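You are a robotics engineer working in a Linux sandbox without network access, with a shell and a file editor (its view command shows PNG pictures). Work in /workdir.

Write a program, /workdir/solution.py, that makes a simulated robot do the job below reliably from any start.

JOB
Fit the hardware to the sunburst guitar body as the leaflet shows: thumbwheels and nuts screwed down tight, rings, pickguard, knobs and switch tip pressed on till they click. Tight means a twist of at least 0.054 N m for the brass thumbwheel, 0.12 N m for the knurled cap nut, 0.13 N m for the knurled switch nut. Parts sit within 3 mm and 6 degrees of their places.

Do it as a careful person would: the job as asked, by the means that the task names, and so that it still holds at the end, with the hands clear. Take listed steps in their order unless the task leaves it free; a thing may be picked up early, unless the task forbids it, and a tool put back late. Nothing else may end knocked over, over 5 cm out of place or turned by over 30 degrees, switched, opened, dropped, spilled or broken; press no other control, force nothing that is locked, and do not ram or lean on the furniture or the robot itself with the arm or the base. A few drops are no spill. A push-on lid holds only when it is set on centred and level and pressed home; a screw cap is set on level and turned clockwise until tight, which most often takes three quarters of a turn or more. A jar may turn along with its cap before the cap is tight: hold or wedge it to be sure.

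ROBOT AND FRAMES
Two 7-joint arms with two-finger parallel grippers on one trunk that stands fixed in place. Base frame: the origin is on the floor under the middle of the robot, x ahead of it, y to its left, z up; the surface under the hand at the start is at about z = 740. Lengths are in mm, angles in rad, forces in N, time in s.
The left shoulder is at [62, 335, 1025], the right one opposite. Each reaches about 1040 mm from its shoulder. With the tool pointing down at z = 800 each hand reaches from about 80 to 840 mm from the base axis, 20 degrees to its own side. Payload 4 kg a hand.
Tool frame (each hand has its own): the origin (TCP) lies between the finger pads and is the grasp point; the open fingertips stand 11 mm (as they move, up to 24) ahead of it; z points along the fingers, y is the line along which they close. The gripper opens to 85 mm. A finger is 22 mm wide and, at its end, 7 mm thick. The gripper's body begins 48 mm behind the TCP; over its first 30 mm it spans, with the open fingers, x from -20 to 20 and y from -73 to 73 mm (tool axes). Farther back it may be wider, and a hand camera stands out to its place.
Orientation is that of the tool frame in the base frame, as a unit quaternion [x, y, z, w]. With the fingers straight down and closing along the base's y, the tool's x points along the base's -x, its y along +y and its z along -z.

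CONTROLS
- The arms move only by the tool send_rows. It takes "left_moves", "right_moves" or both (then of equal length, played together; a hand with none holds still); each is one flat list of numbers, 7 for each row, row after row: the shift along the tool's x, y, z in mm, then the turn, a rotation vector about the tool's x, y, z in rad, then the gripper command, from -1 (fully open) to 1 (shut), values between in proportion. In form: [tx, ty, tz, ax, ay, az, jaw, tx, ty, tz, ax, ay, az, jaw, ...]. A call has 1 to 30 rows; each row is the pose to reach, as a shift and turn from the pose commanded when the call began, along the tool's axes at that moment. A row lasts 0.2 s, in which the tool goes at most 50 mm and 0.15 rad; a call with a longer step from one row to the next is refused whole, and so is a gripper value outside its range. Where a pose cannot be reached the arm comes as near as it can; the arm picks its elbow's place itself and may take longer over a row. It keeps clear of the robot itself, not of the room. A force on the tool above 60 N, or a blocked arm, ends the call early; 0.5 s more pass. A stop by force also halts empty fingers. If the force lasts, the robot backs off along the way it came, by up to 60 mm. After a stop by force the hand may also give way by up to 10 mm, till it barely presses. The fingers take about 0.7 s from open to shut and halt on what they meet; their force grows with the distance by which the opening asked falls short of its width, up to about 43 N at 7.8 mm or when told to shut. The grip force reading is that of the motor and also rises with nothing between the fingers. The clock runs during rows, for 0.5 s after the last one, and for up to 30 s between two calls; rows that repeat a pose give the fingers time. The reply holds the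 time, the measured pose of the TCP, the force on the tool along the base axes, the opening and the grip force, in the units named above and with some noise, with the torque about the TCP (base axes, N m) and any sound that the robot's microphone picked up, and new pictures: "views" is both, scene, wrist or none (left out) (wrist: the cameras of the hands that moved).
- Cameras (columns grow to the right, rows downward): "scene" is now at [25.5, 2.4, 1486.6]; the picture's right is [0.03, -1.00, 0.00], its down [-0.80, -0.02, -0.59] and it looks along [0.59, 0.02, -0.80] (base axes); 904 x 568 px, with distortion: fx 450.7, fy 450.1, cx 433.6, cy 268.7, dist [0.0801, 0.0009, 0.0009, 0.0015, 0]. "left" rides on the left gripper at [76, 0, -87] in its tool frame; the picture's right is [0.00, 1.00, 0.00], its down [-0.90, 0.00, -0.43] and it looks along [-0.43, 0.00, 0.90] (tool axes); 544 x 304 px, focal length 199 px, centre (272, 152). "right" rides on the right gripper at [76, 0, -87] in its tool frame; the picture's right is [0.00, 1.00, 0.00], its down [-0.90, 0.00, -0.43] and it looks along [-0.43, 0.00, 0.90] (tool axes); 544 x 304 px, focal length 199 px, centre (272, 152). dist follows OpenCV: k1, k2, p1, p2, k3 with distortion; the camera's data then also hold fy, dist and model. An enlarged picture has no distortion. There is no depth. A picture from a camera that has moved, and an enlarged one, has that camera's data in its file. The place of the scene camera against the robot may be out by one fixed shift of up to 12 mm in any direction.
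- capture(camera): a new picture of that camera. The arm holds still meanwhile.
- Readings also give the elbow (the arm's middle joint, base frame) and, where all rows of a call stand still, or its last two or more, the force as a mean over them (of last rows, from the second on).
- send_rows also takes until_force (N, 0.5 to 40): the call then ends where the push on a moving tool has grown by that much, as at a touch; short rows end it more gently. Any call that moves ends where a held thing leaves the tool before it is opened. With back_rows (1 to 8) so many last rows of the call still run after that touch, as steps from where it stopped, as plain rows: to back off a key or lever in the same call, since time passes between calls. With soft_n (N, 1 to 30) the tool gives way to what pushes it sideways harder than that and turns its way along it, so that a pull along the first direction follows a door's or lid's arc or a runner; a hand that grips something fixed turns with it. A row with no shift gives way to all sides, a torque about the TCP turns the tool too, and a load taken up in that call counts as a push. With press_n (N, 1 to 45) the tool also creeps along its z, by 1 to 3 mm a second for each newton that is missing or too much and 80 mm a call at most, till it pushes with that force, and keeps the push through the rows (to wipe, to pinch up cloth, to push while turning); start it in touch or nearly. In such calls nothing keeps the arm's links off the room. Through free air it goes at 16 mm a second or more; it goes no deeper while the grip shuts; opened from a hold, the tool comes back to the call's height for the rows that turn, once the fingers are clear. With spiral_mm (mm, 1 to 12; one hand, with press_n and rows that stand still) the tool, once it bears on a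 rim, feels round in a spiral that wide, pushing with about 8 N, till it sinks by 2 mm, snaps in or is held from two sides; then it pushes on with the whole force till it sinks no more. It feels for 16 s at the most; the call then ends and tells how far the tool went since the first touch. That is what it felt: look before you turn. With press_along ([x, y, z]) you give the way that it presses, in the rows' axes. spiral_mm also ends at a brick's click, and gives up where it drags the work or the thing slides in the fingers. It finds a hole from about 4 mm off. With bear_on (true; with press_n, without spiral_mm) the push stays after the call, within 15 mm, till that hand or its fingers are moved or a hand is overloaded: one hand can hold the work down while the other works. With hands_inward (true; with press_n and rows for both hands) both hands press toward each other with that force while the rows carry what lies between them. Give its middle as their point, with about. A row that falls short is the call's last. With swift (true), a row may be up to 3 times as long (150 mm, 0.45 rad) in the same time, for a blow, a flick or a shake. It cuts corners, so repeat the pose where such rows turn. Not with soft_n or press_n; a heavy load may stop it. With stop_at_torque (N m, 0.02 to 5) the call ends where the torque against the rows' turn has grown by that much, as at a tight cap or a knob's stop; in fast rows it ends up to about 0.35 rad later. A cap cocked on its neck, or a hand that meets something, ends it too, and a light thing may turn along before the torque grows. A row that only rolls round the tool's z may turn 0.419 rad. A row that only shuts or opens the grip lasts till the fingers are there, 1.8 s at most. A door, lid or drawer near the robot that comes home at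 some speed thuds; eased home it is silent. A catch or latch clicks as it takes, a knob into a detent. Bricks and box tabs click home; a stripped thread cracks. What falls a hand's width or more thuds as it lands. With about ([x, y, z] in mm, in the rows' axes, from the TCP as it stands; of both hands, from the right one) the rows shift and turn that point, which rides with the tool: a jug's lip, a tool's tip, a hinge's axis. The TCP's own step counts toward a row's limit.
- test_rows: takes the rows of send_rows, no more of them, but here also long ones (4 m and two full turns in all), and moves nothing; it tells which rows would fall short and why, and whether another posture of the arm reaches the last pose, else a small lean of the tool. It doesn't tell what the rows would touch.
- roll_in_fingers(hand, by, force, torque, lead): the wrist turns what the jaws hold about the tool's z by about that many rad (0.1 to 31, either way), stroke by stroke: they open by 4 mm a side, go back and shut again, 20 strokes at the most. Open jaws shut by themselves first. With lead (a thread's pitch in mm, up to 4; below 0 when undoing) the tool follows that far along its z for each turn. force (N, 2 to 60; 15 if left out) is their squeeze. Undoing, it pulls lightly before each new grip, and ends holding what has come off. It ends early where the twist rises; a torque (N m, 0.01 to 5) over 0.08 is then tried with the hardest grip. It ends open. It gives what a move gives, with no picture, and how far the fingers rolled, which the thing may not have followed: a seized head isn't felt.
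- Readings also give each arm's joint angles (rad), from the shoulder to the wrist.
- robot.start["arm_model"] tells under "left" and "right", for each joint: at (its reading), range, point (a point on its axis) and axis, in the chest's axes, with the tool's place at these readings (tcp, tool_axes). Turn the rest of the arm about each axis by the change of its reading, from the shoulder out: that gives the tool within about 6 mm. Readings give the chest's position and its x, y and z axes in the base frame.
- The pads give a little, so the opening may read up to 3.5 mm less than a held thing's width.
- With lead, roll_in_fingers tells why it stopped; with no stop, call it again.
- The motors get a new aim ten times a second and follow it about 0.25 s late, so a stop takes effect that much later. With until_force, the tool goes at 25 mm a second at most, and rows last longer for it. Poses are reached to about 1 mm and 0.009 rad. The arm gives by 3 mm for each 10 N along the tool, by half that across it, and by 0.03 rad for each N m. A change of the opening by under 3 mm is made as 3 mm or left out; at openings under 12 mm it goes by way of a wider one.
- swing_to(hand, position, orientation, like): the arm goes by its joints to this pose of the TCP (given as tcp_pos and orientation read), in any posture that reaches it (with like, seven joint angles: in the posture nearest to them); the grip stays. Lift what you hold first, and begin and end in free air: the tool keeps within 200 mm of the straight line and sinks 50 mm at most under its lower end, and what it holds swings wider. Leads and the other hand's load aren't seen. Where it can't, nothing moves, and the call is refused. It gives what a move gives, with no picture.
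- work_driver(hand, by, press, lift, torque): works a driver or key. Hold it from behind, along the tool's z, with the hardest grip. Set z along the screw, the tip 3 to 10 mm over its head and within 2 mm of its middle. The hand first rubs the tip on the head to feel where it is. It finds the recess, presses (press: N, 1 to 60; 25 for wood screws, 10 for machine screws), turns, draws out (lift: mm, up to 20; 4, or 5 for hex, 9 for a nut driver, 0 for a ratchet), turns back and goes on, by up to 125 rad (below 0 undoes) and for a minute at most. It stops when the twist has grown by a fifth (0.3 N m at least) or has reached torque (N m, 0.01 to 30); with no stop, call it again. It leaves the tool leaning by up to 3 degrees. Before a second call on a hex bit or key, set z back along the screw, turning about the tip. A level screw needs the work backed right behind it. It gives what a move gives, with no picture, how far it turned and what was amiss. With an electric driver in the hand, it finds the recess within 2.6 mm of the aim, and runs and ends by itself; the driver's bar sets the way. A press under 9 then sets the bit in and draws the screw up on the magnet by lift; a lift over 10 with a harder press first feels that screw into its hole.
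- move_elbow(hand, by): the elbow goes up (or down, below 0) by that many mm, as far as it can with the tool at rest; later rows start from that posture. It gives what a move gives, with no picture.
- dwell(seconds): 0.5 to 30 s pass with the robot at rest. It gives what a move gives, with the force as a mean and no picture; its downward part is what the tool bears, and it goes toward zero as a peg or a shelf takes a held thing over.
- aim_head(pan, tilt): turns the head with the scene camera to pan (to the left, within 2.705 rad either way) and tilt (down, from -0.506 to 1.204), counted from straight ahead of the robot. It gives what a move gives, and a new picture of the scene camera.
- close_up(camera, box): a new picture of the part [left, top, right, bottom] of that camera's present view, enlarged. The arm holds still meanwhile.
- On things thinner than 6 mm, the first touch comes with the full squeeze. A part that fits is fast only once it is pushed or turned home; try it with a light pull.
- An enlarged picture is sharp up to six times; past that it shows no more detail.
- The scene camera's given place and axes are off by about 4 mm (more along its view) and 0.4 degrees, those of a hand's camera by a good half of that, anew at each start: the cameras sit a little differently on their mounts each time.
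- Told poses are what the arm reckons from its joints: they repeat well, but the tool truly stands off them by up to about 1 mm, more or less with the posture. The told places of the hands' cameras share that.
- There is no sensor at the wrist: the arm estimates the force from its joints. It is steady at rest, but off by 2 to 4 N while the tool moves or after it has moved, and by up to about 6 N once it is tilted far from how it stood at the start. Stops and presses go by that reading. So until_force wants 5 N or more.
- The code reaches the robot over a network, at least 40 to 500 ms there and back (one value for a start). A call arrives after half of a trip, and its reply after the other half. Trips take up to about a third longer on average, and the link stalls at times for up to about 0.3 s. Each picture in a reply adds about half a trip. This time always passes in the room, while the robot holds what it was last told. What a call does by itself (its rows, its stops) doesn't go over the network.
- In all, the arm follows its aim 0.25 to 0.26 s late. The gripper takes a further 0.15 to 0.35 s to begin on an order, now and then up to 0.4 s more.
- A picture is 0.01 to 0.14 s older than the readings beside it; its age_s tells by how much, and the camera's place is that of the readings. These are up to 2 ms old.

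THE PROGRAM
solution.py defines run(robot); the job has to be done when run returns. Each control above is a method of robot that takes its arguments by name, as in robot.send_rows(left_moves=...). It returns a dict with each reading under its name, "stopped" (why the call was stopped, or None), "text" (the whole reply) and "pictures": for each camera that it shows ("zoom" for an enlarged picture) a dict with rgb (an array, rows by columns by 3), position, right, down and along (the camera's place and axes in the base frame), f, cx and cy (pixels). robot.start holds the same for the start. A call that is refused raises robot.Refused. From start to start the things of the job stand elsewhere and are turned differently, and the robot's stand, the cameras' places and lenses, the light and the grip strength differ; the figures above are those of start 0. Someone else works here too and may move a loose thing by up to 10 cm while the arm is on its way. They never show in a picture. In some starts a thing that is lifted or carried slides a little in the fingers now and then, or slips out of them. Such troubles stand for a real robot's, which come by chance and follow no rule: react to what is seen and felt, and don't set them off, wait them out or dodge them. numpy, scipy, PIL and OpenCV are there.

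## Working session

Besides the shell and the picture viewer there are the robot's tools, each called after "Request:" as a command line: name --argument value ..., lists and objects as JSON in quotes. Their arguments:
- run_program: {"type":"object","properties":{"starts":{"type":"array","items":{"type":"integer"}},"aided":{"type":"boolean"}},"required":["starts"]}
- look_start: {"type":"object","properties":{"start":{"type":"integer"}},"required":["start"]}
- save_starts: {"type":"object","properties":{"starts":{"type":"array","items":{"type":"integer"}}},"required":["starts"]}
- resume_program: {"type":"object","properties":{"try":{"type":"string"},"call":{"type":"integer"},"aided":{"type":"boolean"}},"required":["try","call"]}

Start 0 reads:
t: 0.0
left_tcp_pos: [451.7, 88.6, 1054.9]
left_orientation: [0.0, 1.0, -0.001, 0.0]
left_ft_force: [0.0, 0.0, 0.0]
left_ft_torque: [0.0, 0.0, 0.0]
left_gripper_width: 85.0
left_finger_force: 0.0
left_joint angles: [0.298, 0.394, -0.384, 1.367, 0.145, 1.407, 2.463]
left_elbow: [213.9, 288.9, 1414.1]
right_tcp_pos: [506.6, -309.7, 996.5]
right_orientation: [-0.001, 1.0, 0.0, -0.001]
right_ft_force: [0.0, 0.0, 0.0]
right_ft_torque: [0.0, 0.0, 0.0]
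right_gripper_width: 85.0
right_finger_force: 0.2
right_joint angles: [-0.574, 0.562, -1.002, 1.534, 0.483, 1.312, 2.662]
right_elbow: [240.1, -456.0, 1384.0]
chest position: [0.1, 0.1, 1024.8]
chest axes: [[1.0, 0.0004, 0.0], [-0.0004, 1.0, 0.0], [0.0, 0.0, 1.0]]
head pan, tilt: [0.03, 0.934]
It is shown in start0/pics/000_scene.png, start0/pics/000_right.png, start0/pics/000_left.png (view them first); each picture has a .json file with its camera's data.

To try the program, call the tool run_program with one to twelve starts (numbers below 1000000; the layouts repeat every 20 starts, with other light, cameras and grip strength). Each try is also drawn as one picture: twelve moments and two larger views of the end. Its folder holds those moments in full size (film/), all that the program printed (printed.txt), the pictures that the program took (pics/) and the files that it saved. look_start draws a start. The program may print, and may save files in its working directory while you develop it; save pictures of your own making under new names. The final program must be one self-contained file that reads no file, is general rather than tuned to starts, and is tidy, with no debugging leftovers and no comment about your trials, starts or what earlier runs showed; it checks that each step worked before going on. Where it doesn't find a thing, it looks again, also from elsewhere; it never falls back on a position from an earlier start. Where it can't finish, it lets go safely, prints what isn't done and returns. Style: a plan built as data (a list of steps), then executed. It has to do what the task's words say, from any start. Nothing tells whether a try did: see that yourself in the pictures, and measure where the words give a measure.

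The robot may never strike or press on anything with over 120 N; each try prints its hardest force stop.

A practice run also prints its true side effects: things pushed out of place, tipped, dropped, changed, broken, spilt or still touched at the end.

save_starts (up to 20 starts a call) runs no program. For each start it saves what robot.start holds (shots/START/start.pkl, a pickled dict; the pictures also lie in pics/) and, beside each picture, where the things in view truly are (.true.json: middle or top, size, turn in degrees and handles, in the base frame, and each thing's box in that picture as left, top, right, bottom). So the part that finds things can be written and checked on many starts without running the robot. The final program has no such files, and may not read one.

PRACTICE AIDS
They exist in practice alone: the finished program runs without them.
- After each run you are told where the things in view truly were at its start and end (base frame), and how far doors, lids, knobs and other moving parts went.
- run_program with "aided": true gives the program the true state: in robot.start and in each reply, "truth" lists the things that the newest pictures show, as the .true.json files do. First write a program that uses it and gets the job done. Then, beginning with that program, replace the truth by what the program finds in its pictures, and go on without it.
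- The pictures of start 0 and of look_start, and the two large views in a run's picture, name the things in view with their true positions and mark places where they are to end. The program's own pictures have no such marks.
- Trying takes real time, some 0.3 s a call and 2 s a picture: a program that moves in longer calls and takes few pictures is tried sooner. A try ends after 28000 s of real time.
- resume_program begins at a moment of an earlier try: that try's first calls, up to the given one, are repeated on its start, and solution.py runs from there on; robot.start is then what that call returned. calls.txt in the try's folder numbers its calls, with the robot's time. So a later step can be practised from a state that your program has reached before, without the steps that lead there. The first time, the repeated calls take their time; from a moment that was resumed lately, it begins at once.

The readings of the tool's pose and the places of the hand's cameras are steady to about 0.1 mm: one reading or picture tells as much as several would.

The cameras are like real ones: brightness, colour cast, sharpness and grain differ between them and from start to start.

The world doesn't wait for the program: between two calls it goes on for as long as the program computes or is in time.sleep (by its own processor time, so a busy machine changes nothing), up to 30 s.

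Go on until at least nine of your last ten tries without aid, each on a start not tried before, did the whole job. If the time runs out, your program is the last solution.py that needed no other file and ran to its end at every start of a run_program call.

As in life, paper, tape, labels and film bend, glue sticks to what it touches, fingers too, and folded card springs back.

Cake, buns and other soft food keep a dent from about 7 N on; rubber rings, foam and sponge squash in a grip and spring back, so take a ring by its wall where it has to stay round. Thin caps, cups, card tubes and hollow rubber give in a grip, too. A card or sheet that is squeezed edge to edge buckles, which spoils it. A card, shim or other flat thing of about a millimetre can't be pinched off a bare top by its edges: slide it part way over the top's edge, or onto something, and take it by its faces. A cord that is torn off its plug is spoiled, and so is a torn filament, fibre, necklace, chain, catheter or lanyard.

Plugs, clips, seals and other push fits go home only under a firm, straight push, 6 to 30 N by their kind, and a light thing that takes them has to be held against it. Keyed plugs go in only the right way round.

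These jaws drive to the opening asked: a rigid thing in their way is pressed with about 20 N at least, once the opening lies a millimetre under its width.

```bash
cd /workdir; ls -laR . | head -50; cat start0/pics/*.json | head -150; nproc; free -g; python3 -c "import cv2, scipy, numpy; print(cv2.__version__, scipy.__version__, numpy.__version__)"
```

```text
.:
total 16
drwxr-xr-x  4 agent agent 4096 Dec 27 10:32 .
drwxr-xr-x 22 root  root  4096 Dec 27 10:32 ..
drwxr-xr-x  2 agent agent 4096 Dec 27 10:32 pics
drwxr-xr-x  3 agent agent 4096 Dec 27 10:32 start0

./pics:
total 8
drwxr-xr-x 2 agent agent 4096 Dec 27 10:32 .
drwxr-xr-x 4 agent agent 4096 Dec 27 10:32 ..

./start0:
total 12
drwxr-xr-x 3 agent agent 4096 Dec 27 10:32 .
drwxr-xr-x 4 agent agent 4096 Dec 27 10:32 ..
drwxr-xr-x 2 agent agent 4096 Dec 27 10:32 pics

./start0/pics:
total 1256
drwxr-xr-x 2 agent agent   4096 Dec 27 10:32 .
drwxr-xr-x 3 agent agent   4096 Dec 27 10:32 ..
-rw-r--r-- 1 agent agent    190 Jan  1  1970 000_left.json
-rw-r--r-- 1 agent agent 273275 Jan  1  1970 000_left.png
-rw-r--r-- 1 agent agent    192 Jan  1  1970 000_right.json
-rw-r--r-- 1 agent agent 250860 Jan  1  1970 000_right.png
-rw-r--r-- 1 agent agent    268 Jan  1  1970 000_scene.json
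-rw-r--r-- 1 agent agent 734274 Jan  1  1970 000_scene.png
{"position": [376.5, 89.1, 1142.6], "right": [-0.0011, 1.0, 0.0014], "down": [0.9016, 0.0004, 0.4326], "along": [0.4326, 0.0017, -0.9016], "f": 198.7, "cx": 272.0, "cy": 152.0, "age_s": 0.1}{"position": [430.7, -310.0, 1083.6], "right": [-0.0024, 1.0, 0.0016], "down": [0.9024, 0.0014, 0.431], "along": [0.431, 0.0024, -0.9024], "f": 198.7, "cx": 272.0, "cy": 152.0, "age_s": 0.123}{"position": [25.5, 2.4, 1486.6], "right": [0.0294, -0.9996, 0.0], "down": [-0.8036, -0.0237, -0.5947], "along": [0.5944, 0.0175, -0.804], "f": 450.7, "cx": 433.6, "cy": 268.7, "fy": 450.1, "dist": [0.0801, 0.0009, 0.0009, 0.0015, 0], "model": "radial", "age_s": 0.11}2
               total        used        free      shared  buff/cache   available
Mem:               3           0           3           0           0           3
Swap:              0           0           0
4.12.0 1.16.1 2.3.5
```

View /workdir/start0/pics/000_scene.png

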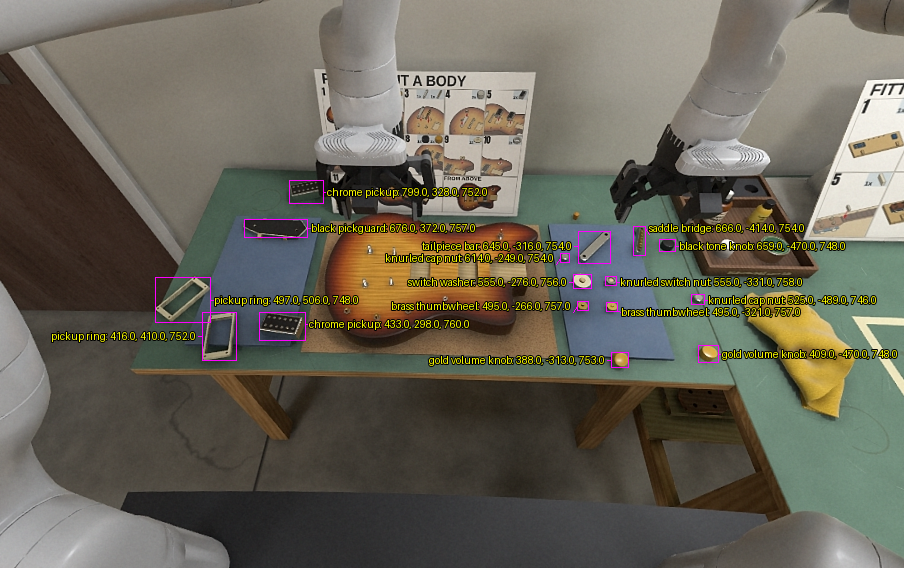

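View /workdir/start0/pics/000_right.png

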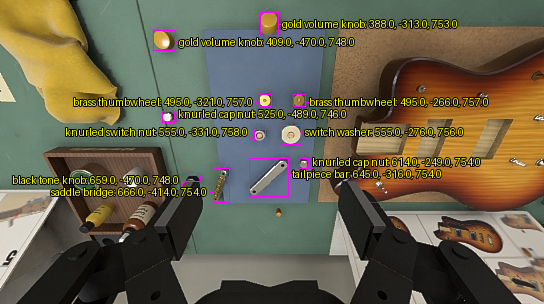

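View /workdir/start0/pics/000_left.png

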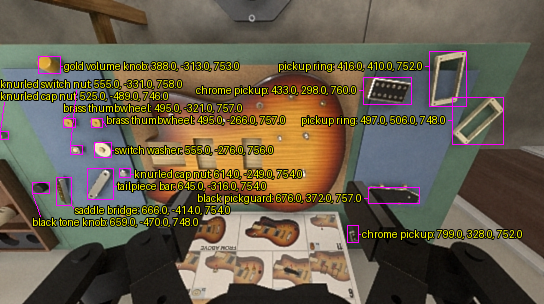

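Request:
save_starts --starts '[0,1,2,3,4,5,6,7,8,9,10,11,12,13,14,15,16,17,18,19]'

```text
shots/0: start.pkl, pics/000_scene.true.json, pics/000_right.true.json, pics/000_left.true.json
shots/1: start.pkl, pics/000_scene.true.json, pics/000_right.true.json, pics/000_left.true.json
shots/2: start.pkl, pics/000_scene.true.json, pics/000_right.true.json, pics/000_left.true.json
shots/3: start.pkl, pics/000_scene.true.json, pics/000_right.true.json, pics/000_left.true.json
shots/4: start.pkl, pics/000_scene.true.json, pics/000_right.true.json, pics/000_left.true.json
shots/5: start.pkl, pics/000_scene.true.json, pics/000_right.true.json, pics/000_left.true.json
shots/6: start.pkl, pics/000_scene.true.json, pics/000_right.true.json, pics/000_left.true.json
shots/7: start.pkl, pics/000_scene.true.json, pics/000_right.true.json, pics/000_left.true.json
shots/8: start.pkl, pics/000_scene.true.json, pics/000_right.true.json, pics/000_left.true.json
shots/9: start.pkl, pics/000_scene.true.json, pics/000_right.true.json, pics/000_left.true.json
shots/10: start.pkl, pics/000_scene.true.json, pics/000_right.true.json, pics/000_left.true.json
shots/11: start.pkl, pics/000_scene.true.json, pics/000_right.true.json, pics/000_left.true.json
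shots/12: start.pkl, pics/000_scene.true.json, pics/000_right.true.json, pics/000_left.true.json
shots/13: start.pkl, pics/000_scene.true.json, pics/000_right.true.json, pics/000_left.true.json
shots/14: start.pkl, pics/000_scene.true.json, pics/000_right.true.json, pics/000_left.true.json
shots/15: start.pkl, pics/000_scene.true.json, pics/000_right.true.json, pics/000_left.true.json
shots/16: start.pkl, pics/000_scene.true.json, pics/000_right.true.json, pics/000_left.true.json
shots/17: start.pkl, pics/000_scene.true.json, pics/000_right.true.json, pics/000_left.true.json
shots/18: start.pkl, pics/000_scene.true.json, pics/000_right.true.json, pics/000_left.true.json
shots/19: start.pkl, pics/000_scene.true.json, pics/000_right.true.json, pics/000_left.true.json
```

```bash
cd /workdir; ls shots/0 shots/0/pics; cat shots/0/pics/000_scene.true.json; echo; python3 -c "
import pickle
s=pickle.load(open('shots/0/start.pkl','rb'))
for k,v in s.items():
    if k=='pictures':
        for c,p in v.items():
            print(c,{a:(b.shape if a=='rgb' else b) for a,b in p.items()})
    else: print(k,':',v)
"; pip list 2>/dev/null
```

```text
shots/0:
pics
start.pkl

shots/0/pics:
000_left.json
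000_left.png
000_left.true.json
000_right.json
000_right.png
000_right.true.json
000_scene.json
000_scene.png
000_scene.true.json
{"time_s": 0.0, "things": [{"name": "chrome pickup", "centre": [799.0, 328.0, 752.0], "size": [38.0, 70.0, 24.0], "yaw": 19.0, "tilt": 0, "foot_top_z": [740.0, 764.0], "box": [289, 180, 323, 203]}, {"name": "chrome pickup", "centre": [433.0, 298.0, 760.0], "size": [38.0, 70.0, 24.0], "yaw": -8.0, "tilt": 0, "foot_top_z": [748.0, 772.0], "box": [259, 312, 305, 340]}, {"name": "saddle bridge", "centre": [666.0, -414.0, 754.0], "size": [13.0, 89.0, 14.0], "yaw": 66.0, "tilt": 22, "foot_top_z": [739.0, 769.0], "box": [633, 226, 645, 255]}, {"name": "tailpiece bar", "centre": [645.0, -316.0, 754.0], "size": [19.0, 103.0, 12.0], "yaw": 47.0, "tilt": 0, "foot_top_z": [748.0, 760.0], "box": [578, 231, 610, 263]}, {"name": "switch washer", "centre": [555.0, -276.0, 756.0], "size": [34.0, 34.0, 2.0], "yaw": -90.0, "tilt": 0, "foot_top_z": [755.0, 757.0], "box": [573, 274, 591, 288]}, {"name": "pickup ring", "centre": [497.0, 506.0, 748.0], "size": [47.0, 89.0, 8.0], "yaw": -125.0, "tilt": 6, "foot_top_z": [740.0, 757.0], "box": [155, 277, 210, 322]}, {"name": "pickup ring", "centre": [416.0, 410.0, 752.0], "size": [47.0, 89.0, 8.0], "yaw": 101.0, "tilt": 0, "foot_top_z": [748.0, 756.0], "box": [202, 312, 236, 360]}, {"name": "black pickguard", "centre": [676.0, 372.0, 757.0], "size": [140.0, 48.0, 3.0], "yaw": -90.0, "tilt": 0, "foot_top_z": [756.0, 759.0], "box": [244, 219, 307, 237]}, {"name": "brass thumbwheel", "centre": [495.0, -321.0, 757.0], "size": [19.0, 19.0, 4.0], "yaw": -90.0, "tilt": 0, "foot_top_z": [755.0, 759.0], "box": [606, 302, 617, 311]}, {"name": "knurled cap nut", "centre": [614.0, -249.0, 754.0], "size": [16.0, 16.0, 12.0], "yaw":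 -97.0, "tilt": 0, "foot_top_z": [748.0, 760.0], "box": [560, 253, 569, 262]}, {"name": "brass thumbwheel", "centre": [495.0, -266.0, 757.0], "size": [19.0, 19.0, 4.0], "yaw": -90.0, "tilt": 0, "foot_top_z": [755.0, 759.0], "box": [577, 301, 588, 310]}, {"name": "knurled cap nut", "centre": [525.0, -489.0, 746.0], "size": [16.0, 16.0, 12.0], "yaw": -45.0, "tilt": 0, "foot_top_z": [740.0, 752.0], "box": [691, 294, 704, 304]}, {"name": "gold volume knob", "centre": [409.0, -470.0, 748.0], "size": [25.0, 25.0, 15.0], "yaw": 134.0, "tilt": 0, "foot_top_z": [740.0, 755.0], "box": [698, 345, 718, 362]}, {"name": "gold volume knob", "centre": [388.0, -313.0, 753.0], "size": [25.0, 25.0, 15.0], "yaw": -102.0, "tilt": 32, "foot_top_z": [738.0, 767.0], "box": [611, 352, 628, 367]}, {"name": "black tone knob", "centre": [659.0, -470.0, 748.0], "size": [25.0, 25.0, 15.0], "yaw": -1.0, "tilt": 0, "foot_top_z": [740.0, 755.0], "box": [659, 239, 675, 251]}, {"name": "knurled switch nut", "centre": [555.0, -331.0, 758.0], "size": [19.0, 19.0, 6.0], "yaw": -90.0, "tilt": 0, "foot_top_z": [755.0, 761.0], "box": [605, 276, 616, 285]}]}
stopped : None
text : t: 0.0
left_tcp_pos: [451.7, 88.6, 1054.9]
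left_orientation: [0.0, 1.0, -0.001, 0.0]
left_ft_force: [0.0, 0.0, 0.0]
left_ft_torque: [0.0, 0.0, 0.0]
left_gripper_width: 85.0
left_finger_force: 0.0
left_joint angles: [0.298, 0.394, -0.384, 1.367, 0.145, 1.407, 2.463]
left_elbow: [213.9, 288.9, 1414.1]
right_tcp_pos: [506.6, -309.7, 996.5]
right_orientation: [-0.001, 1.0, 0.0, -0.001]
right_ft_force: [0.0, 0.0, 0.0]
right_ft_torque: [0.0, 0.0, 0.0]
right_gripper_width: 85.0
right_finger_force: 0.2
right_joint angles: [-0.574, 0.562, -1.002, 1.534, 0.483, 1.312, 2.662]
right_elbow: [240.1, -456.0, 1384.0]
chest position: [0.1, 0.1, 1024.8]
chest axes: [[1.0, 0.0004, 0.0], [-0.0004, 1.0, 0.0], [0.0, 0.0, 1.0]]
head pan, tilt: [0.03, 0.934]
t : 0.0
left_tcp_pos : [451.7, 88.6, 1054.9]
left_orientation : [0.0, 1.0, -0.001, 0.0]
left_ft_force : [0.0, 0.0, 0.0]
left_ft_torque : [0.0, 0.0, 0.0]
left_gripper_width : 85.0
left_finger_force : 0.0
left_joint angles : [0.298, 0.394, -0.384, 1.367, 0.145, 1.407, 2.463]
left_elbow : [213.9, 288.9, 1414.1]
right_tcp_pos : [506.6, -309.7, 996.5]
right_orientation : [-0.001, 1.0, 0.0, -0.001]
right_ft_force : [0.0, 0.0, 0.0]
right_ft_torque : [0.0, 0.0, 0.0]
right_gripper_width : 85.0
right_finger_force : 0.2
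right_joint angles : [-0.574, 0.562, -1.002, 1.534, 0.483, 1.312, 2.662]
right_elbow : [240.1, -456.0, 1384.0]
chest position : [0.1, 0.1, 1024.8]
chest axes : [[1.0, 0.0004, 0.0], [-0.0004, 1.0, 0.0], [0.0, 0.0, 1.0]]
head pan, tilt : [0.03, 0.934]
scene {'position': array([  25.5,    2.4, 1486.6]), 'right': array([ 0.0294, -0.9996,  0.    ]), 'down': array([-0.8036, -0.0237, -0.5947]), 'along': array([ 0.5944,  0.0175, -0.804 ]), 'f': 450.7, 'cx': 433.6, 'cy': 268.7, 'fy': 450.1, 'dist': array([0.0801, 0.0009, 0.0009, 0.0015, 0.    ]), 'model': 'radial', 'age_s': 0.11, 'rgb': (568, 904, 3)}
right {'position': array([ 430.7, -310. , 1083.6]), 'right': array([-0.0024,  1.    ,  0.0016]), 'down': array([0.9024, 0.0014, 0.431 ]), 'along': array([ 0.431 ,  0.0024, -0.9024]), 'f': 198.7, 'cx': 272.0, 'cy': 152.0, 'age_s': 0.123, 'rgb': (304, 544, 3)}
left {'position': array([ 376.5,   89.1, 1142.6]), 'right': array([-0.0011,  1.    ,  0.0014]), 'down': array([9.016e-01, 4.000e-04, 4.326e-01]), 'along': array([ 0.4326,  0.0017, -0.9016]), 'f': 198.7, 'cx': 272.0, 'cy': 152.0, 'age_s': 0.1, 'rgb': (304, 544, 3)}
arm_model : {'left': {'at': [0.29863, 0.39375, -0.38345, 1.36694, 0.14556, 1.40743, 2.46231], 'range': [[-3.05433, 3.05433], [-2.19911, 2.19911], [-3.05433, 3.05433], [0.03491, 2.53073], [-3.05433, 3.05433], [-2.04204, 2.04204], [-3.05433, 3.05433]], 'point': [[60.0, 330.0, -128.4], [61.6, 335.1, 0.0], [140.6, 317.5, 194.3], [213.9, 288.7, 389.5], [370.2, 154.6, 356.7], [451.4, 88.8, 339.6], [451.4, 88.5, 172.2]], 'axis': [[0.0, 0.0, -1.0], [0.2941, 0.9558, 0.0], [0.3667, -0.1129, 0.9235], [0.603, 0.7847, -0.1435], [0.7681, -0.6197, -0.1614], [0.6279, 0.7783, -0.0004], [0.0008, -0.0011, -1.0]], 'slides': [False, False, False, False, False, False, False], 'tcp': [451.5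, 88.3, 30.1], 'tool_axes': [[-1.0, -0.0004, -0.0008], [-0.0004, 1.0, -0.0011], [0.0008, -0.0011, -1.0]]}, 'right': {'at': [-0.57491, 0.56217, -1.00164, 1.53449, 0.48328, 1.31284, 2.6611], 'range': [[-3.05433, 3.05433], [-2.19911, 2.19911], [-3.05433, 3.05433], [0.03491, 2.53073], [-3.05433, 3.05433], [-2.04204, 2.04204], [-3.05433, 3.05433]], 'point': [[60.0, -330.0, -128.4], [57.1, -334.5, 0.0], [147.7, -400.8, 178.0], [239.9, -456.4, 358.9], [416.4, -357.7, 308.3], [507.1, -310.0, 281.2], [506.8, -310.0, 113.7]], 'axis': [[0.0, 0.0, 1.0], [0.5437, 0.8393, 0.0], [-0.4473, 0.2898, -0.8461], [-0.3052, 0.8398, 0.449], [-0.8564, -0.4482, 0.2563], [-0.4638, 0.886, -0.0003], [0.001, 0.0008, 1.0]], 'slides': [False, False, False, False, False, False, False], 'tcp': [506.7, -310.1, -28.3], 'tool_axes': [[-1.0, -0.0017, 0.001], [-0.0017, 1.0, -0.0008], [-0.001, -0.0008, -1.0]]}}
```

```bash
cd /workdir; python3 -c "
from PIL import Image
import numpy as np
for g in range(2):
    W=Image.new('RGB',(904*2,340*5))
    for i in range(10):
        im=Image.open(f'shots/{g*10+i}/pics/000_scene.png').crop((0,60,904,400))
        W.paste(im,((i%2)*904,(i//2)*340))
    W.save(f'/tmp/all{g}.png')
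"; python3 -c "
import json,collections
for i in range(20):
    print('---',i)
    seen={}
    for c in ['scene','left','right']:
        for t in json.load(open(f'shots/{i}/pics/000_{c}.true.json'))['things']:
            seen[(t['name'],tuple(t['centre']))]=t
    for k in sorted(seen):
        t=seen[k]
        if i<3 or t['tilt']>3 or t['name'] not in ('chrome pickup','saddle bridge','tailpiece bar','switch washer','pickup ring','black pickguard','brass thumbwheel','knurled cap nut','gold volume knob','black tone knob','knurled switch nut'):
            print('  ',t['name'],t['centre'],t['size'],t['yaw'],t['tilt'],t['foot_top_z'],[ (a,b) for a,b in t.items() if a not in ('name','centre','size','yaw','tilt','foot_top_z','box')])
    print(dict(collections.Counter(k[0] for k in seen)))
"
```

```text
--- 0
   black pickguard [676.0, 372.0, 757.0] [140.0, 48.0, 3.0] -90.0 0 [756.0, 759.0] []
   black tone knob [659.0, -470.0, 748.0] [25.0, 25.0, 15.0] -1.0 0 [740.0, 755.0] []
   brass thumbwheel [495.0, -321.0, 757.0] [19.0, 19.0, 4.0] -90.0 0 [755.0, 759.0] []
   brass thumbwheel [495.0, -266.0, 757.0] [19.0, 19.0, 4.0] -90.0 0 [755.0, 759.0] []
   chrome pickup [433.0, 298.0, 760.0] [38.0, 70.0, 24.0] -8.0 0 [748.0, 772.0] []
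   chrome pickup [799.0, 328.0, 752.0] [38.0, 70.0, 24.0] 19.0 0 [740.0, 764.0] []
   gold volume knob [388.0, -313.0, 753.0] [25.0, 25.0, 15.0] -102.0 32 [738.0, 767.0] []
   gold volume knob [409.0, -470.0, 748.0] [25.0, 25.0, 15.0] 134.0 0 [740.0, 755.0] []
   knurled cap nut [525.0, -489.0, 746.0] [16.0, 16.0, 12.0] -45.0 0 [740.0, 752.0] []
   knurled cap nut [614.0, -249.0, 754.0] [16.0, 16.0, 12.0] -97.0 0 [748.0, 760.0] []
   knurled switch nut [555.0, -331.0, 758.0] [19.0, 19.0, 6.0] -90.0 0 [755.0, 761.0] []
   pickup ring [416.0, 410.0, 752.0] [47.0, 89.0, 8.0] 101.0 0 [748.0, 756.0] []
   pickup ring [497.0, 506.0, 748.0] [47.0, 89.0, 8.0] -125.0 6 [740.0, 757.0] []
   saddle bridge [666.0, -414.0, 754.0] [13.0, 89.0, 14.0] 66.0 22 [739.0, 769.0] []
   switch washer [555.0, -276.0, 756.0] [34.0, 34.0, 2.0] -90.0 0 [755.0, 757.0] []
   tailpiece bar [645.0, -316.0, 754.0] [19.0, 103.0, 12.0] 47.0 0 [748.0, 760.0] []
{'chrome pickup': 2, 'saddle bridge': 1, 'tailpiece bar': 1, 'switch washer': 1, 'pickup ring': 2, 'black pickguard': 1, 'brass thumbwheel': 2, 'knurled cap nut': 2, 'gold volume knob': 2, 'black tone knob': 1, 'knurled switch nut': 1}
--- 1
   black pickguard [713.0, 227.0, 757.0] [140.0, 48.0, 3.0] -88.0 0 [756.0, 759.0] []
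   black tone knob [692.0, -582.0, 748.0] [25.0, 25.0, 15.0] -67.0 0 [740.0, 755.0] []
   brass thumbwheel [550.0, -470.0, 757.0] [19.0, 19.0, 4.0] -90.0 0 [755.0, 759.0] []
   brass thumbwheel [550.0, -415.0, 757.0] [19.0, 19.0, 4.0] -90.0 0 [755.0, 759.0] []
   chrome pickup [486.0, 269.0, 760.0] [38.0, 70.0, 24.0] -88.0 0 [748.0, 772.0] []
   chrome pickup [488.0, 151.0, 760.0] [38.0, 70.0, 24.0] 92.0 0 [748.0, 772.0] []
   gold volume knob [499.0, -511.0, 756.0] [25.0, 25.0, 15.0] -167.0 0 [748.0, 763.0] []
   gold volume knob [713.0, -399.0, 756.0] [25.0, 25.0, 15.0] 101.0 0 [748.0, 763.0] []
   knurled cap nut [456.0, -420.0, 754.0] [16.0, 16.0, 12.0] 160.0 0 [748.0, 760.0] []
   knurled cap nut [576.0, -636.0, 746.0] [16.0, 16.0, 12.0] 59.0 0 [740.0, 752.0] []
   knurled switch nut [610.0, -480.0, 758.0] [19.0, 19.0, 6.0] -90.0 0 [755.0, 761.0] []
   pickup ring [603.0, 182.0, 752.0] [47.0, 89.0, 8.0] -88.0 0 [748.0, 756.0] []
   pickup ring [624.0, 277.0, 752.0] [47.0, 89.0, 8.0] 2.0 0 [748.0, 756.0] []
   saddle bridge [651.0, -500.0, 755.0] [13.0, 89.0, 14.0] -179.0 0 [748.0, 761.0] []
   switch washer [610.0, -425.0, 756.0] [34.0, 34.0, 2.0] -90.0 0 [755.0, 757.0] []
   tailpiece bar [812.0, -436.0, 750.0] [19.0, 103.0, 12.0] -103.0 5 [740.0, 761.0] []
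{'chrome pickup': 2, 'saddle bridge': 1, 'tailpiece bar': 1, 'switch washer': 1, 'pickup ring': 2, 'black pickguard': 1, 'brass thumbwheel': 2, 'knurled cap nut': 2, 'gold volume knob': 2, 'black tone knob': 1, 'knurled switch nut': 1}
--- 2
   black pickguard [653.0, 336.0, 757.0] [140.0, 48.0, 3.0] -86.0 0 [756.0, 759.0] []
   black tone knob [455.0, -528.0, 748.0] [25.0, 25.0, 15.0] 124.0 0 [740.0, 755.0] []
   brass thumbwheel [500.0, -370.0, 757.0] [19.0, 19.0, 4.0] -90.0 0 [755.0, 759.0] []
   brass thumbwheel [500.0, -315.0, 757.0] [19.0, 19.0, 4.0] -90.0 0 [755.0, 759.0] []
   chrome pickup [408.0, 346.0, 760.0] [38.0, 70.0, 24.0] -84.0 0 [748.0, 772.0] []
   chrome pickup [544.0, 456.0, 757.0] [38.0, 70.0, 24.0] -160.0 7 [740.0, 773.0] []
   gold volume knob [414.0, -352.0, 756.0] [25.0, 25.0, 15.0] -179.0 0 [748.0, 763.0] []
   gold volume knob [681.0, -313.0, 756.0] [25.0, 25.0, 15.0] 40.0 0 [748.0, 763.0] []
   knurled cap nut [367.0, -234.0, 746.0] [16.0, 16.0, 12.0] 104.0 0 [740.0, 752.0] []
   knurled cap nut [699.0, -269.0, 746.0] [16.0, 16.0, 12.0] -35.0 0 [740.0, 752.0] []
   knurled switch nut [560.0, -380.0, 758.0] [19.0, 19.0, 6.0] -90.0 0 [755.0, 761.0] []
   pickup ring [422.0, 448.0, 749.0] [47.0, 89.0, 8.0] -179.0 6 [740.0, 758.0] []
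   pickup ring [558.0, 328.0, 752.0] [47.0, 89.0, 8.0] 36.0 0 [748.0, 756.0] []
   saddle bridge [782.0, -367.0, 747.0] [13.0, 89.0, 14.0] 18.0 0 [740.0, 753.0] []
   switch washer [560.0, -325.0, 756.0] [34.0, 34.0, 2.0] -90.0 0 [755.0, 757.0] []
   tailpiece bar [675.0, -509.0, 746.0] [19.0, 103.0, 12.0] -60.0 0 [740.0, 752.0] []
{'chrome pickup': 2, 'saddle bridge': 1, 'tailpiece bar': 1, 'switch washer': 1, 'pickup ring': 2, 'black pickguard': 1, 'brass thumbwheel': 2, 'knurled cap nut': 2, 'gold volume knob': 2, 'black tone knob': 1, 'knurled switch nut': 1}
--- 3
   tailpiece bar [560.0, -432.0, 751.0] [19.0, 103.0, 12.0] 36.0 7 [740.0, 763.0] []
{'chrome pickup': 2, 'saddle bridge': 1, 'tailpiece bar': 1, 'switch washer': 1, 'pickup ring': 2, 'black pickguard': 1, 'brass thumbwheel': 2, 'knurled cap nut': 2, 'gold volume knob': 2, 'black tone knob': 1, 'knurled switch nut': 1}
--- 4
   black tone knob [400.0, -519.0, 752.0] [25.0, 25.0, 15.0] -2.0 24 [740.0, 764.0] []
   knurled cap nut [480.0, -317.0, 748.0] [16.0, 16.0, 12.0] 2.0 90 [737.0, 758.0] []
{'chrome pickup': 2, 'saddle bridge': 1, 'tailpiece bar': 1, 'switch washer': 1, 'pickup ring': 2, 'black pickguard': 1, 'brass thumbwheel': 2, 'knurled cap nut': 2, 'gold volume knob': 2, 'black tone knob': 1, 'knurled switch nut': 1}
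--- 5
   chrome pickup [547.0, 346.0, 757.0] [38.0, 70.0, 24.0] -133.0 8 [740.0, 773.0] []
   gold volume knob [387.0, -506.0, 751.0] [25.0, 25.0, 15.0] 141.0 20 [738.0, 764.0] []
   tailpiece bar [724.0, -396.0, 753.0] [19.0, 103.0, 12.0] -127.0 10 [739.0, 767.0] []
{'chrome pickup': 2, 'saddle bridge': 1, 'tailpiece bar': 1, 'switch washer': 1, 'pickup ring': 2, 'black pickguard': 1, 'brass thumbwheel': 2, 'knurled cap nut': 2, 'gold volume knob': 2, 'black tone knob': 1, 'knurled switch nut': 1}
--- 6
   chrome pickup [496.0, 167.0, 758.0] [38.0, 70.0, 24.0] 92.0 9 [743.0, 773.0] []
   gold volume knob [391.0, -442.0, 752.0] [25.0, 25.0, 15.0] -170.0 26 [739.0, 765.0] []
{'chrome pickup': 2, 'saddle bridge': 1, 'tailpiece bar': 1, 'switch washer': 1, 'pickup ring': 2, 'black pickguard': 1, 'brass thumbwheel': 2, 'knurled cap nut': 2, 'gold volume knob': 2, 'black tone knob': 1, 'knurled switch nut': 1}
--- 7
{'chrome pickup': 2, 'saddle bridge': 1, 'tailpiece bar': 1, 'switch washer': 1, 'pickup ring': 2, 'black pickguard': 1, 'brass thumbwheel': 2, 'knurled cap nut': 2, 'gold volume knob': 2, 'black tone knob': 1, 'knurled switch nut': 1}
--- 8
{'chrome pickup': 2, 'saddle bridge': 1, 'tailpiece bar': 1, 'switch washer': 1, 'pickup ring': 2, 'black pickguard': 1, 'brass thumbwheel': 2, 'knurled cap nut': 2, 'gold volume knob': 2, 'black tone knob': 1, 'knurled switch nut': 1}
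--- 9
   knurled cap nut [341.0, -373.0, 749.0] [16.0, 16.0, 12.0] -28.0 35 [738.0, 760.0] []
{'chrome pickup': 2, 'saddle bridge': 1, 'tailpiece bar': 1, 'switch washer': 1, 'pickup ring': 2, 'black pickguard': 1, 'brass thumbwheel': 2, 'knurled cap nut': 2, 'gold volume knob': 2, 'black tone knob': 1, 'knurled switch nut': 1}
--- 10
   saddle bridge [530.0, -449.0, 751.0] [13.0, 89.0, 14.0] 163.0 6 [740.0, 762.0] []
   tailpiece bar [622.0, -361.0, 754.0] [19.0, 103.0, 12.0] -158.0 18 [739.0, 768.0] []
{'chrome pickup': 2, 'saddle bridge': 1, 'tailpiece bar': 1, 'switch washer': 1, 'pickup ring': 2, 'black pickguard': 1, 'brass thumbwheel': 2, 'knurled cap nut': 2, 'gold volume knob': 2, 'black tone knob': 1, 'knurled switch nut': 1}
--- 11
   chrome pickup [299.0, 487.0, 757.0] [38.0, 70.0, 24.0] 64.0 10 [740.0, 775.0] []
   pickup ring [460.0, 503.0, 749.0] [47.0, 89.0, 8.0] 5.0 6 [740.0, 757.0] []
{'chrome pickup': 2, 'saddle bridge': 1, 'tailpiece bar': 1, 'switch washer': 1, 'pickup ring': 2, 'black pickguard': 1, 'brass thumbwheel': 2, 'knurled cap nut': 2, 'gold volume knob': 2, 'black tone knob': 1, 'knurled switch nut': 1}
--- 12
{'chrome pickup': 2, 'saddle bridge': 1, 'tailpiece bar': 1, 'switch washer': 1, 'pickup ring': 2, 'black pickguard': 1, 'brass thumbwheel': 2, 'knurled cap nut': 2, 'gold volume knob': 2, 'black tone knob': 1, 'knurled switch nut': 1}
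--- 13
   gold volume knob [291.0, -509.0, 752.0] [25.0, 25.0, 15.0] -73.0 25 [738.0, 765.0] []
{'chrome pickup': 2, 'saddle bridge': 1, 'tailpiece bar': 1, 'switch washer': 1, 'pickup ring': 2, 'black pickguard': 1, 'brass thumbwheel': 2, 'knurled cap nut': 2, 'gold volume knob': 2, 'black tone knob': 1, 'knurled switch nut': 1}
--- 14
   chrome pickup [366.0, 320.0, 759.0] [38.0, 70.0, 24.0] 88.0 12 [740.0, 778.0] []
   pickup ring [542.0, 489.0, 752.0] [47.0, 89.0, 8.0] -97.0 16 [740.0, 763.0] []
{'chrome pickup': 2, 'saddle bridge': 1, 'tailpiece bar': 1, 'switch washer': 1, 'pickup ring': 2, 'black pickguard': 1, 'brass thumbwheel': 2, 'knurled cap nut': 2, 'gold volume knob': 2, 'black tone knob': 1, 'knurled switch nut': 1}
--- 15
   chrome pickup [601.0, 352.0, 756.0] [38.0, 70.0, 24.0] -164.0 7 [740.0, 773.0] []
   gold volume knob [550.0, -566.0, 753.0] [25.0, 25.0, 15.0] -179.0 31 [740.0, 766.0] []
   pickup ring [861.0, 166.0, 748.0] [47.0, 89.0, 8.0] 37.0 5 [740.0, 756.0] []
{'chrome pickup': 2, 'saddle bridge': 1, 'tailpiece bar': 1, 'switch washer': 1, 'pickup ring': 2, 'black pickguard': 1, 'brass thumbwheel': 2, 'knurled cap nut': 2, 'gold volume knob': 2, 'black tone knob': 1, 'knurled switch nut': 1}
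--- 16
   gold volume knob [411.0, -317.0, 753.0] [25.0, 25.0, 15.0] 2.0 75 [735.0, 771.0] []
   saddle bridge [746.0, -420.0, 752.0] [13.0, 89.0, 14.0] 74.0 7 [740.0, 764.0] []
{'chrome pickup': 2, 'saddle bridge': 1, 'tailpiece bar': 1, 'switch washer': 1, 'pickup ring': 2, 'black pickguard': 1, 'brass thumbwheel': 2, 'knurled cap nut': 2, 'gold volume knob': 2, 'black tone knob': 1, 'knurled switch nut': 1}
--- 17
   pickup ring [658.0, 125.0, 751.0] [47.0, 89.0, 8.0] 87.0 9 [743.0, 760.0] []
   pickup ring [703.0, 341.0, 750.0] [47.0, 89.0, 8.0] 14.0 7 [740.0, 759.0] []
{'chrome pickup': 2, 'saddle bridge': 1, 'tailpiece bar': 1, 'switch washer': 1, 'pickup ring': 2, 'black pickguard': 1, 'brass thumbwheel': 2, 'knurled cap nut': 2, 'gold volume knob': 2, 'black tone knob': 1, 'knurled switch nut': 1}
--- 18
   tailpiece bar [735.0, -390.0, 752.0] [19.0, 103.0, 12.0] 68.0 7 [740.0, 765.0] []
{'chrome pickup': 2, 'saddle bridge': 1, 'tailpiece bar': 1, 'switch washer': 1, 'pickup ring': 2, 'black pickguard': 1, 'brass thumbwheel': 2, 'knurled cap nut': 2, 'gold volume knob': 2, 'black tone knob': 1, 'knurled switch nut': 1}
--- 19
{'chrome pickup': 2, 'saddle bridge': 1, 'tailpiece bar': 1, 'switch washer': 1, 'pickup ring': 2, 'black pickguard': 1, 'brass thumbwheel': 2, 'knurled cap nut': 2, 'gold volume knob': 2, 'black tone knob': 1, 'knurled switch nut': 1}
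```

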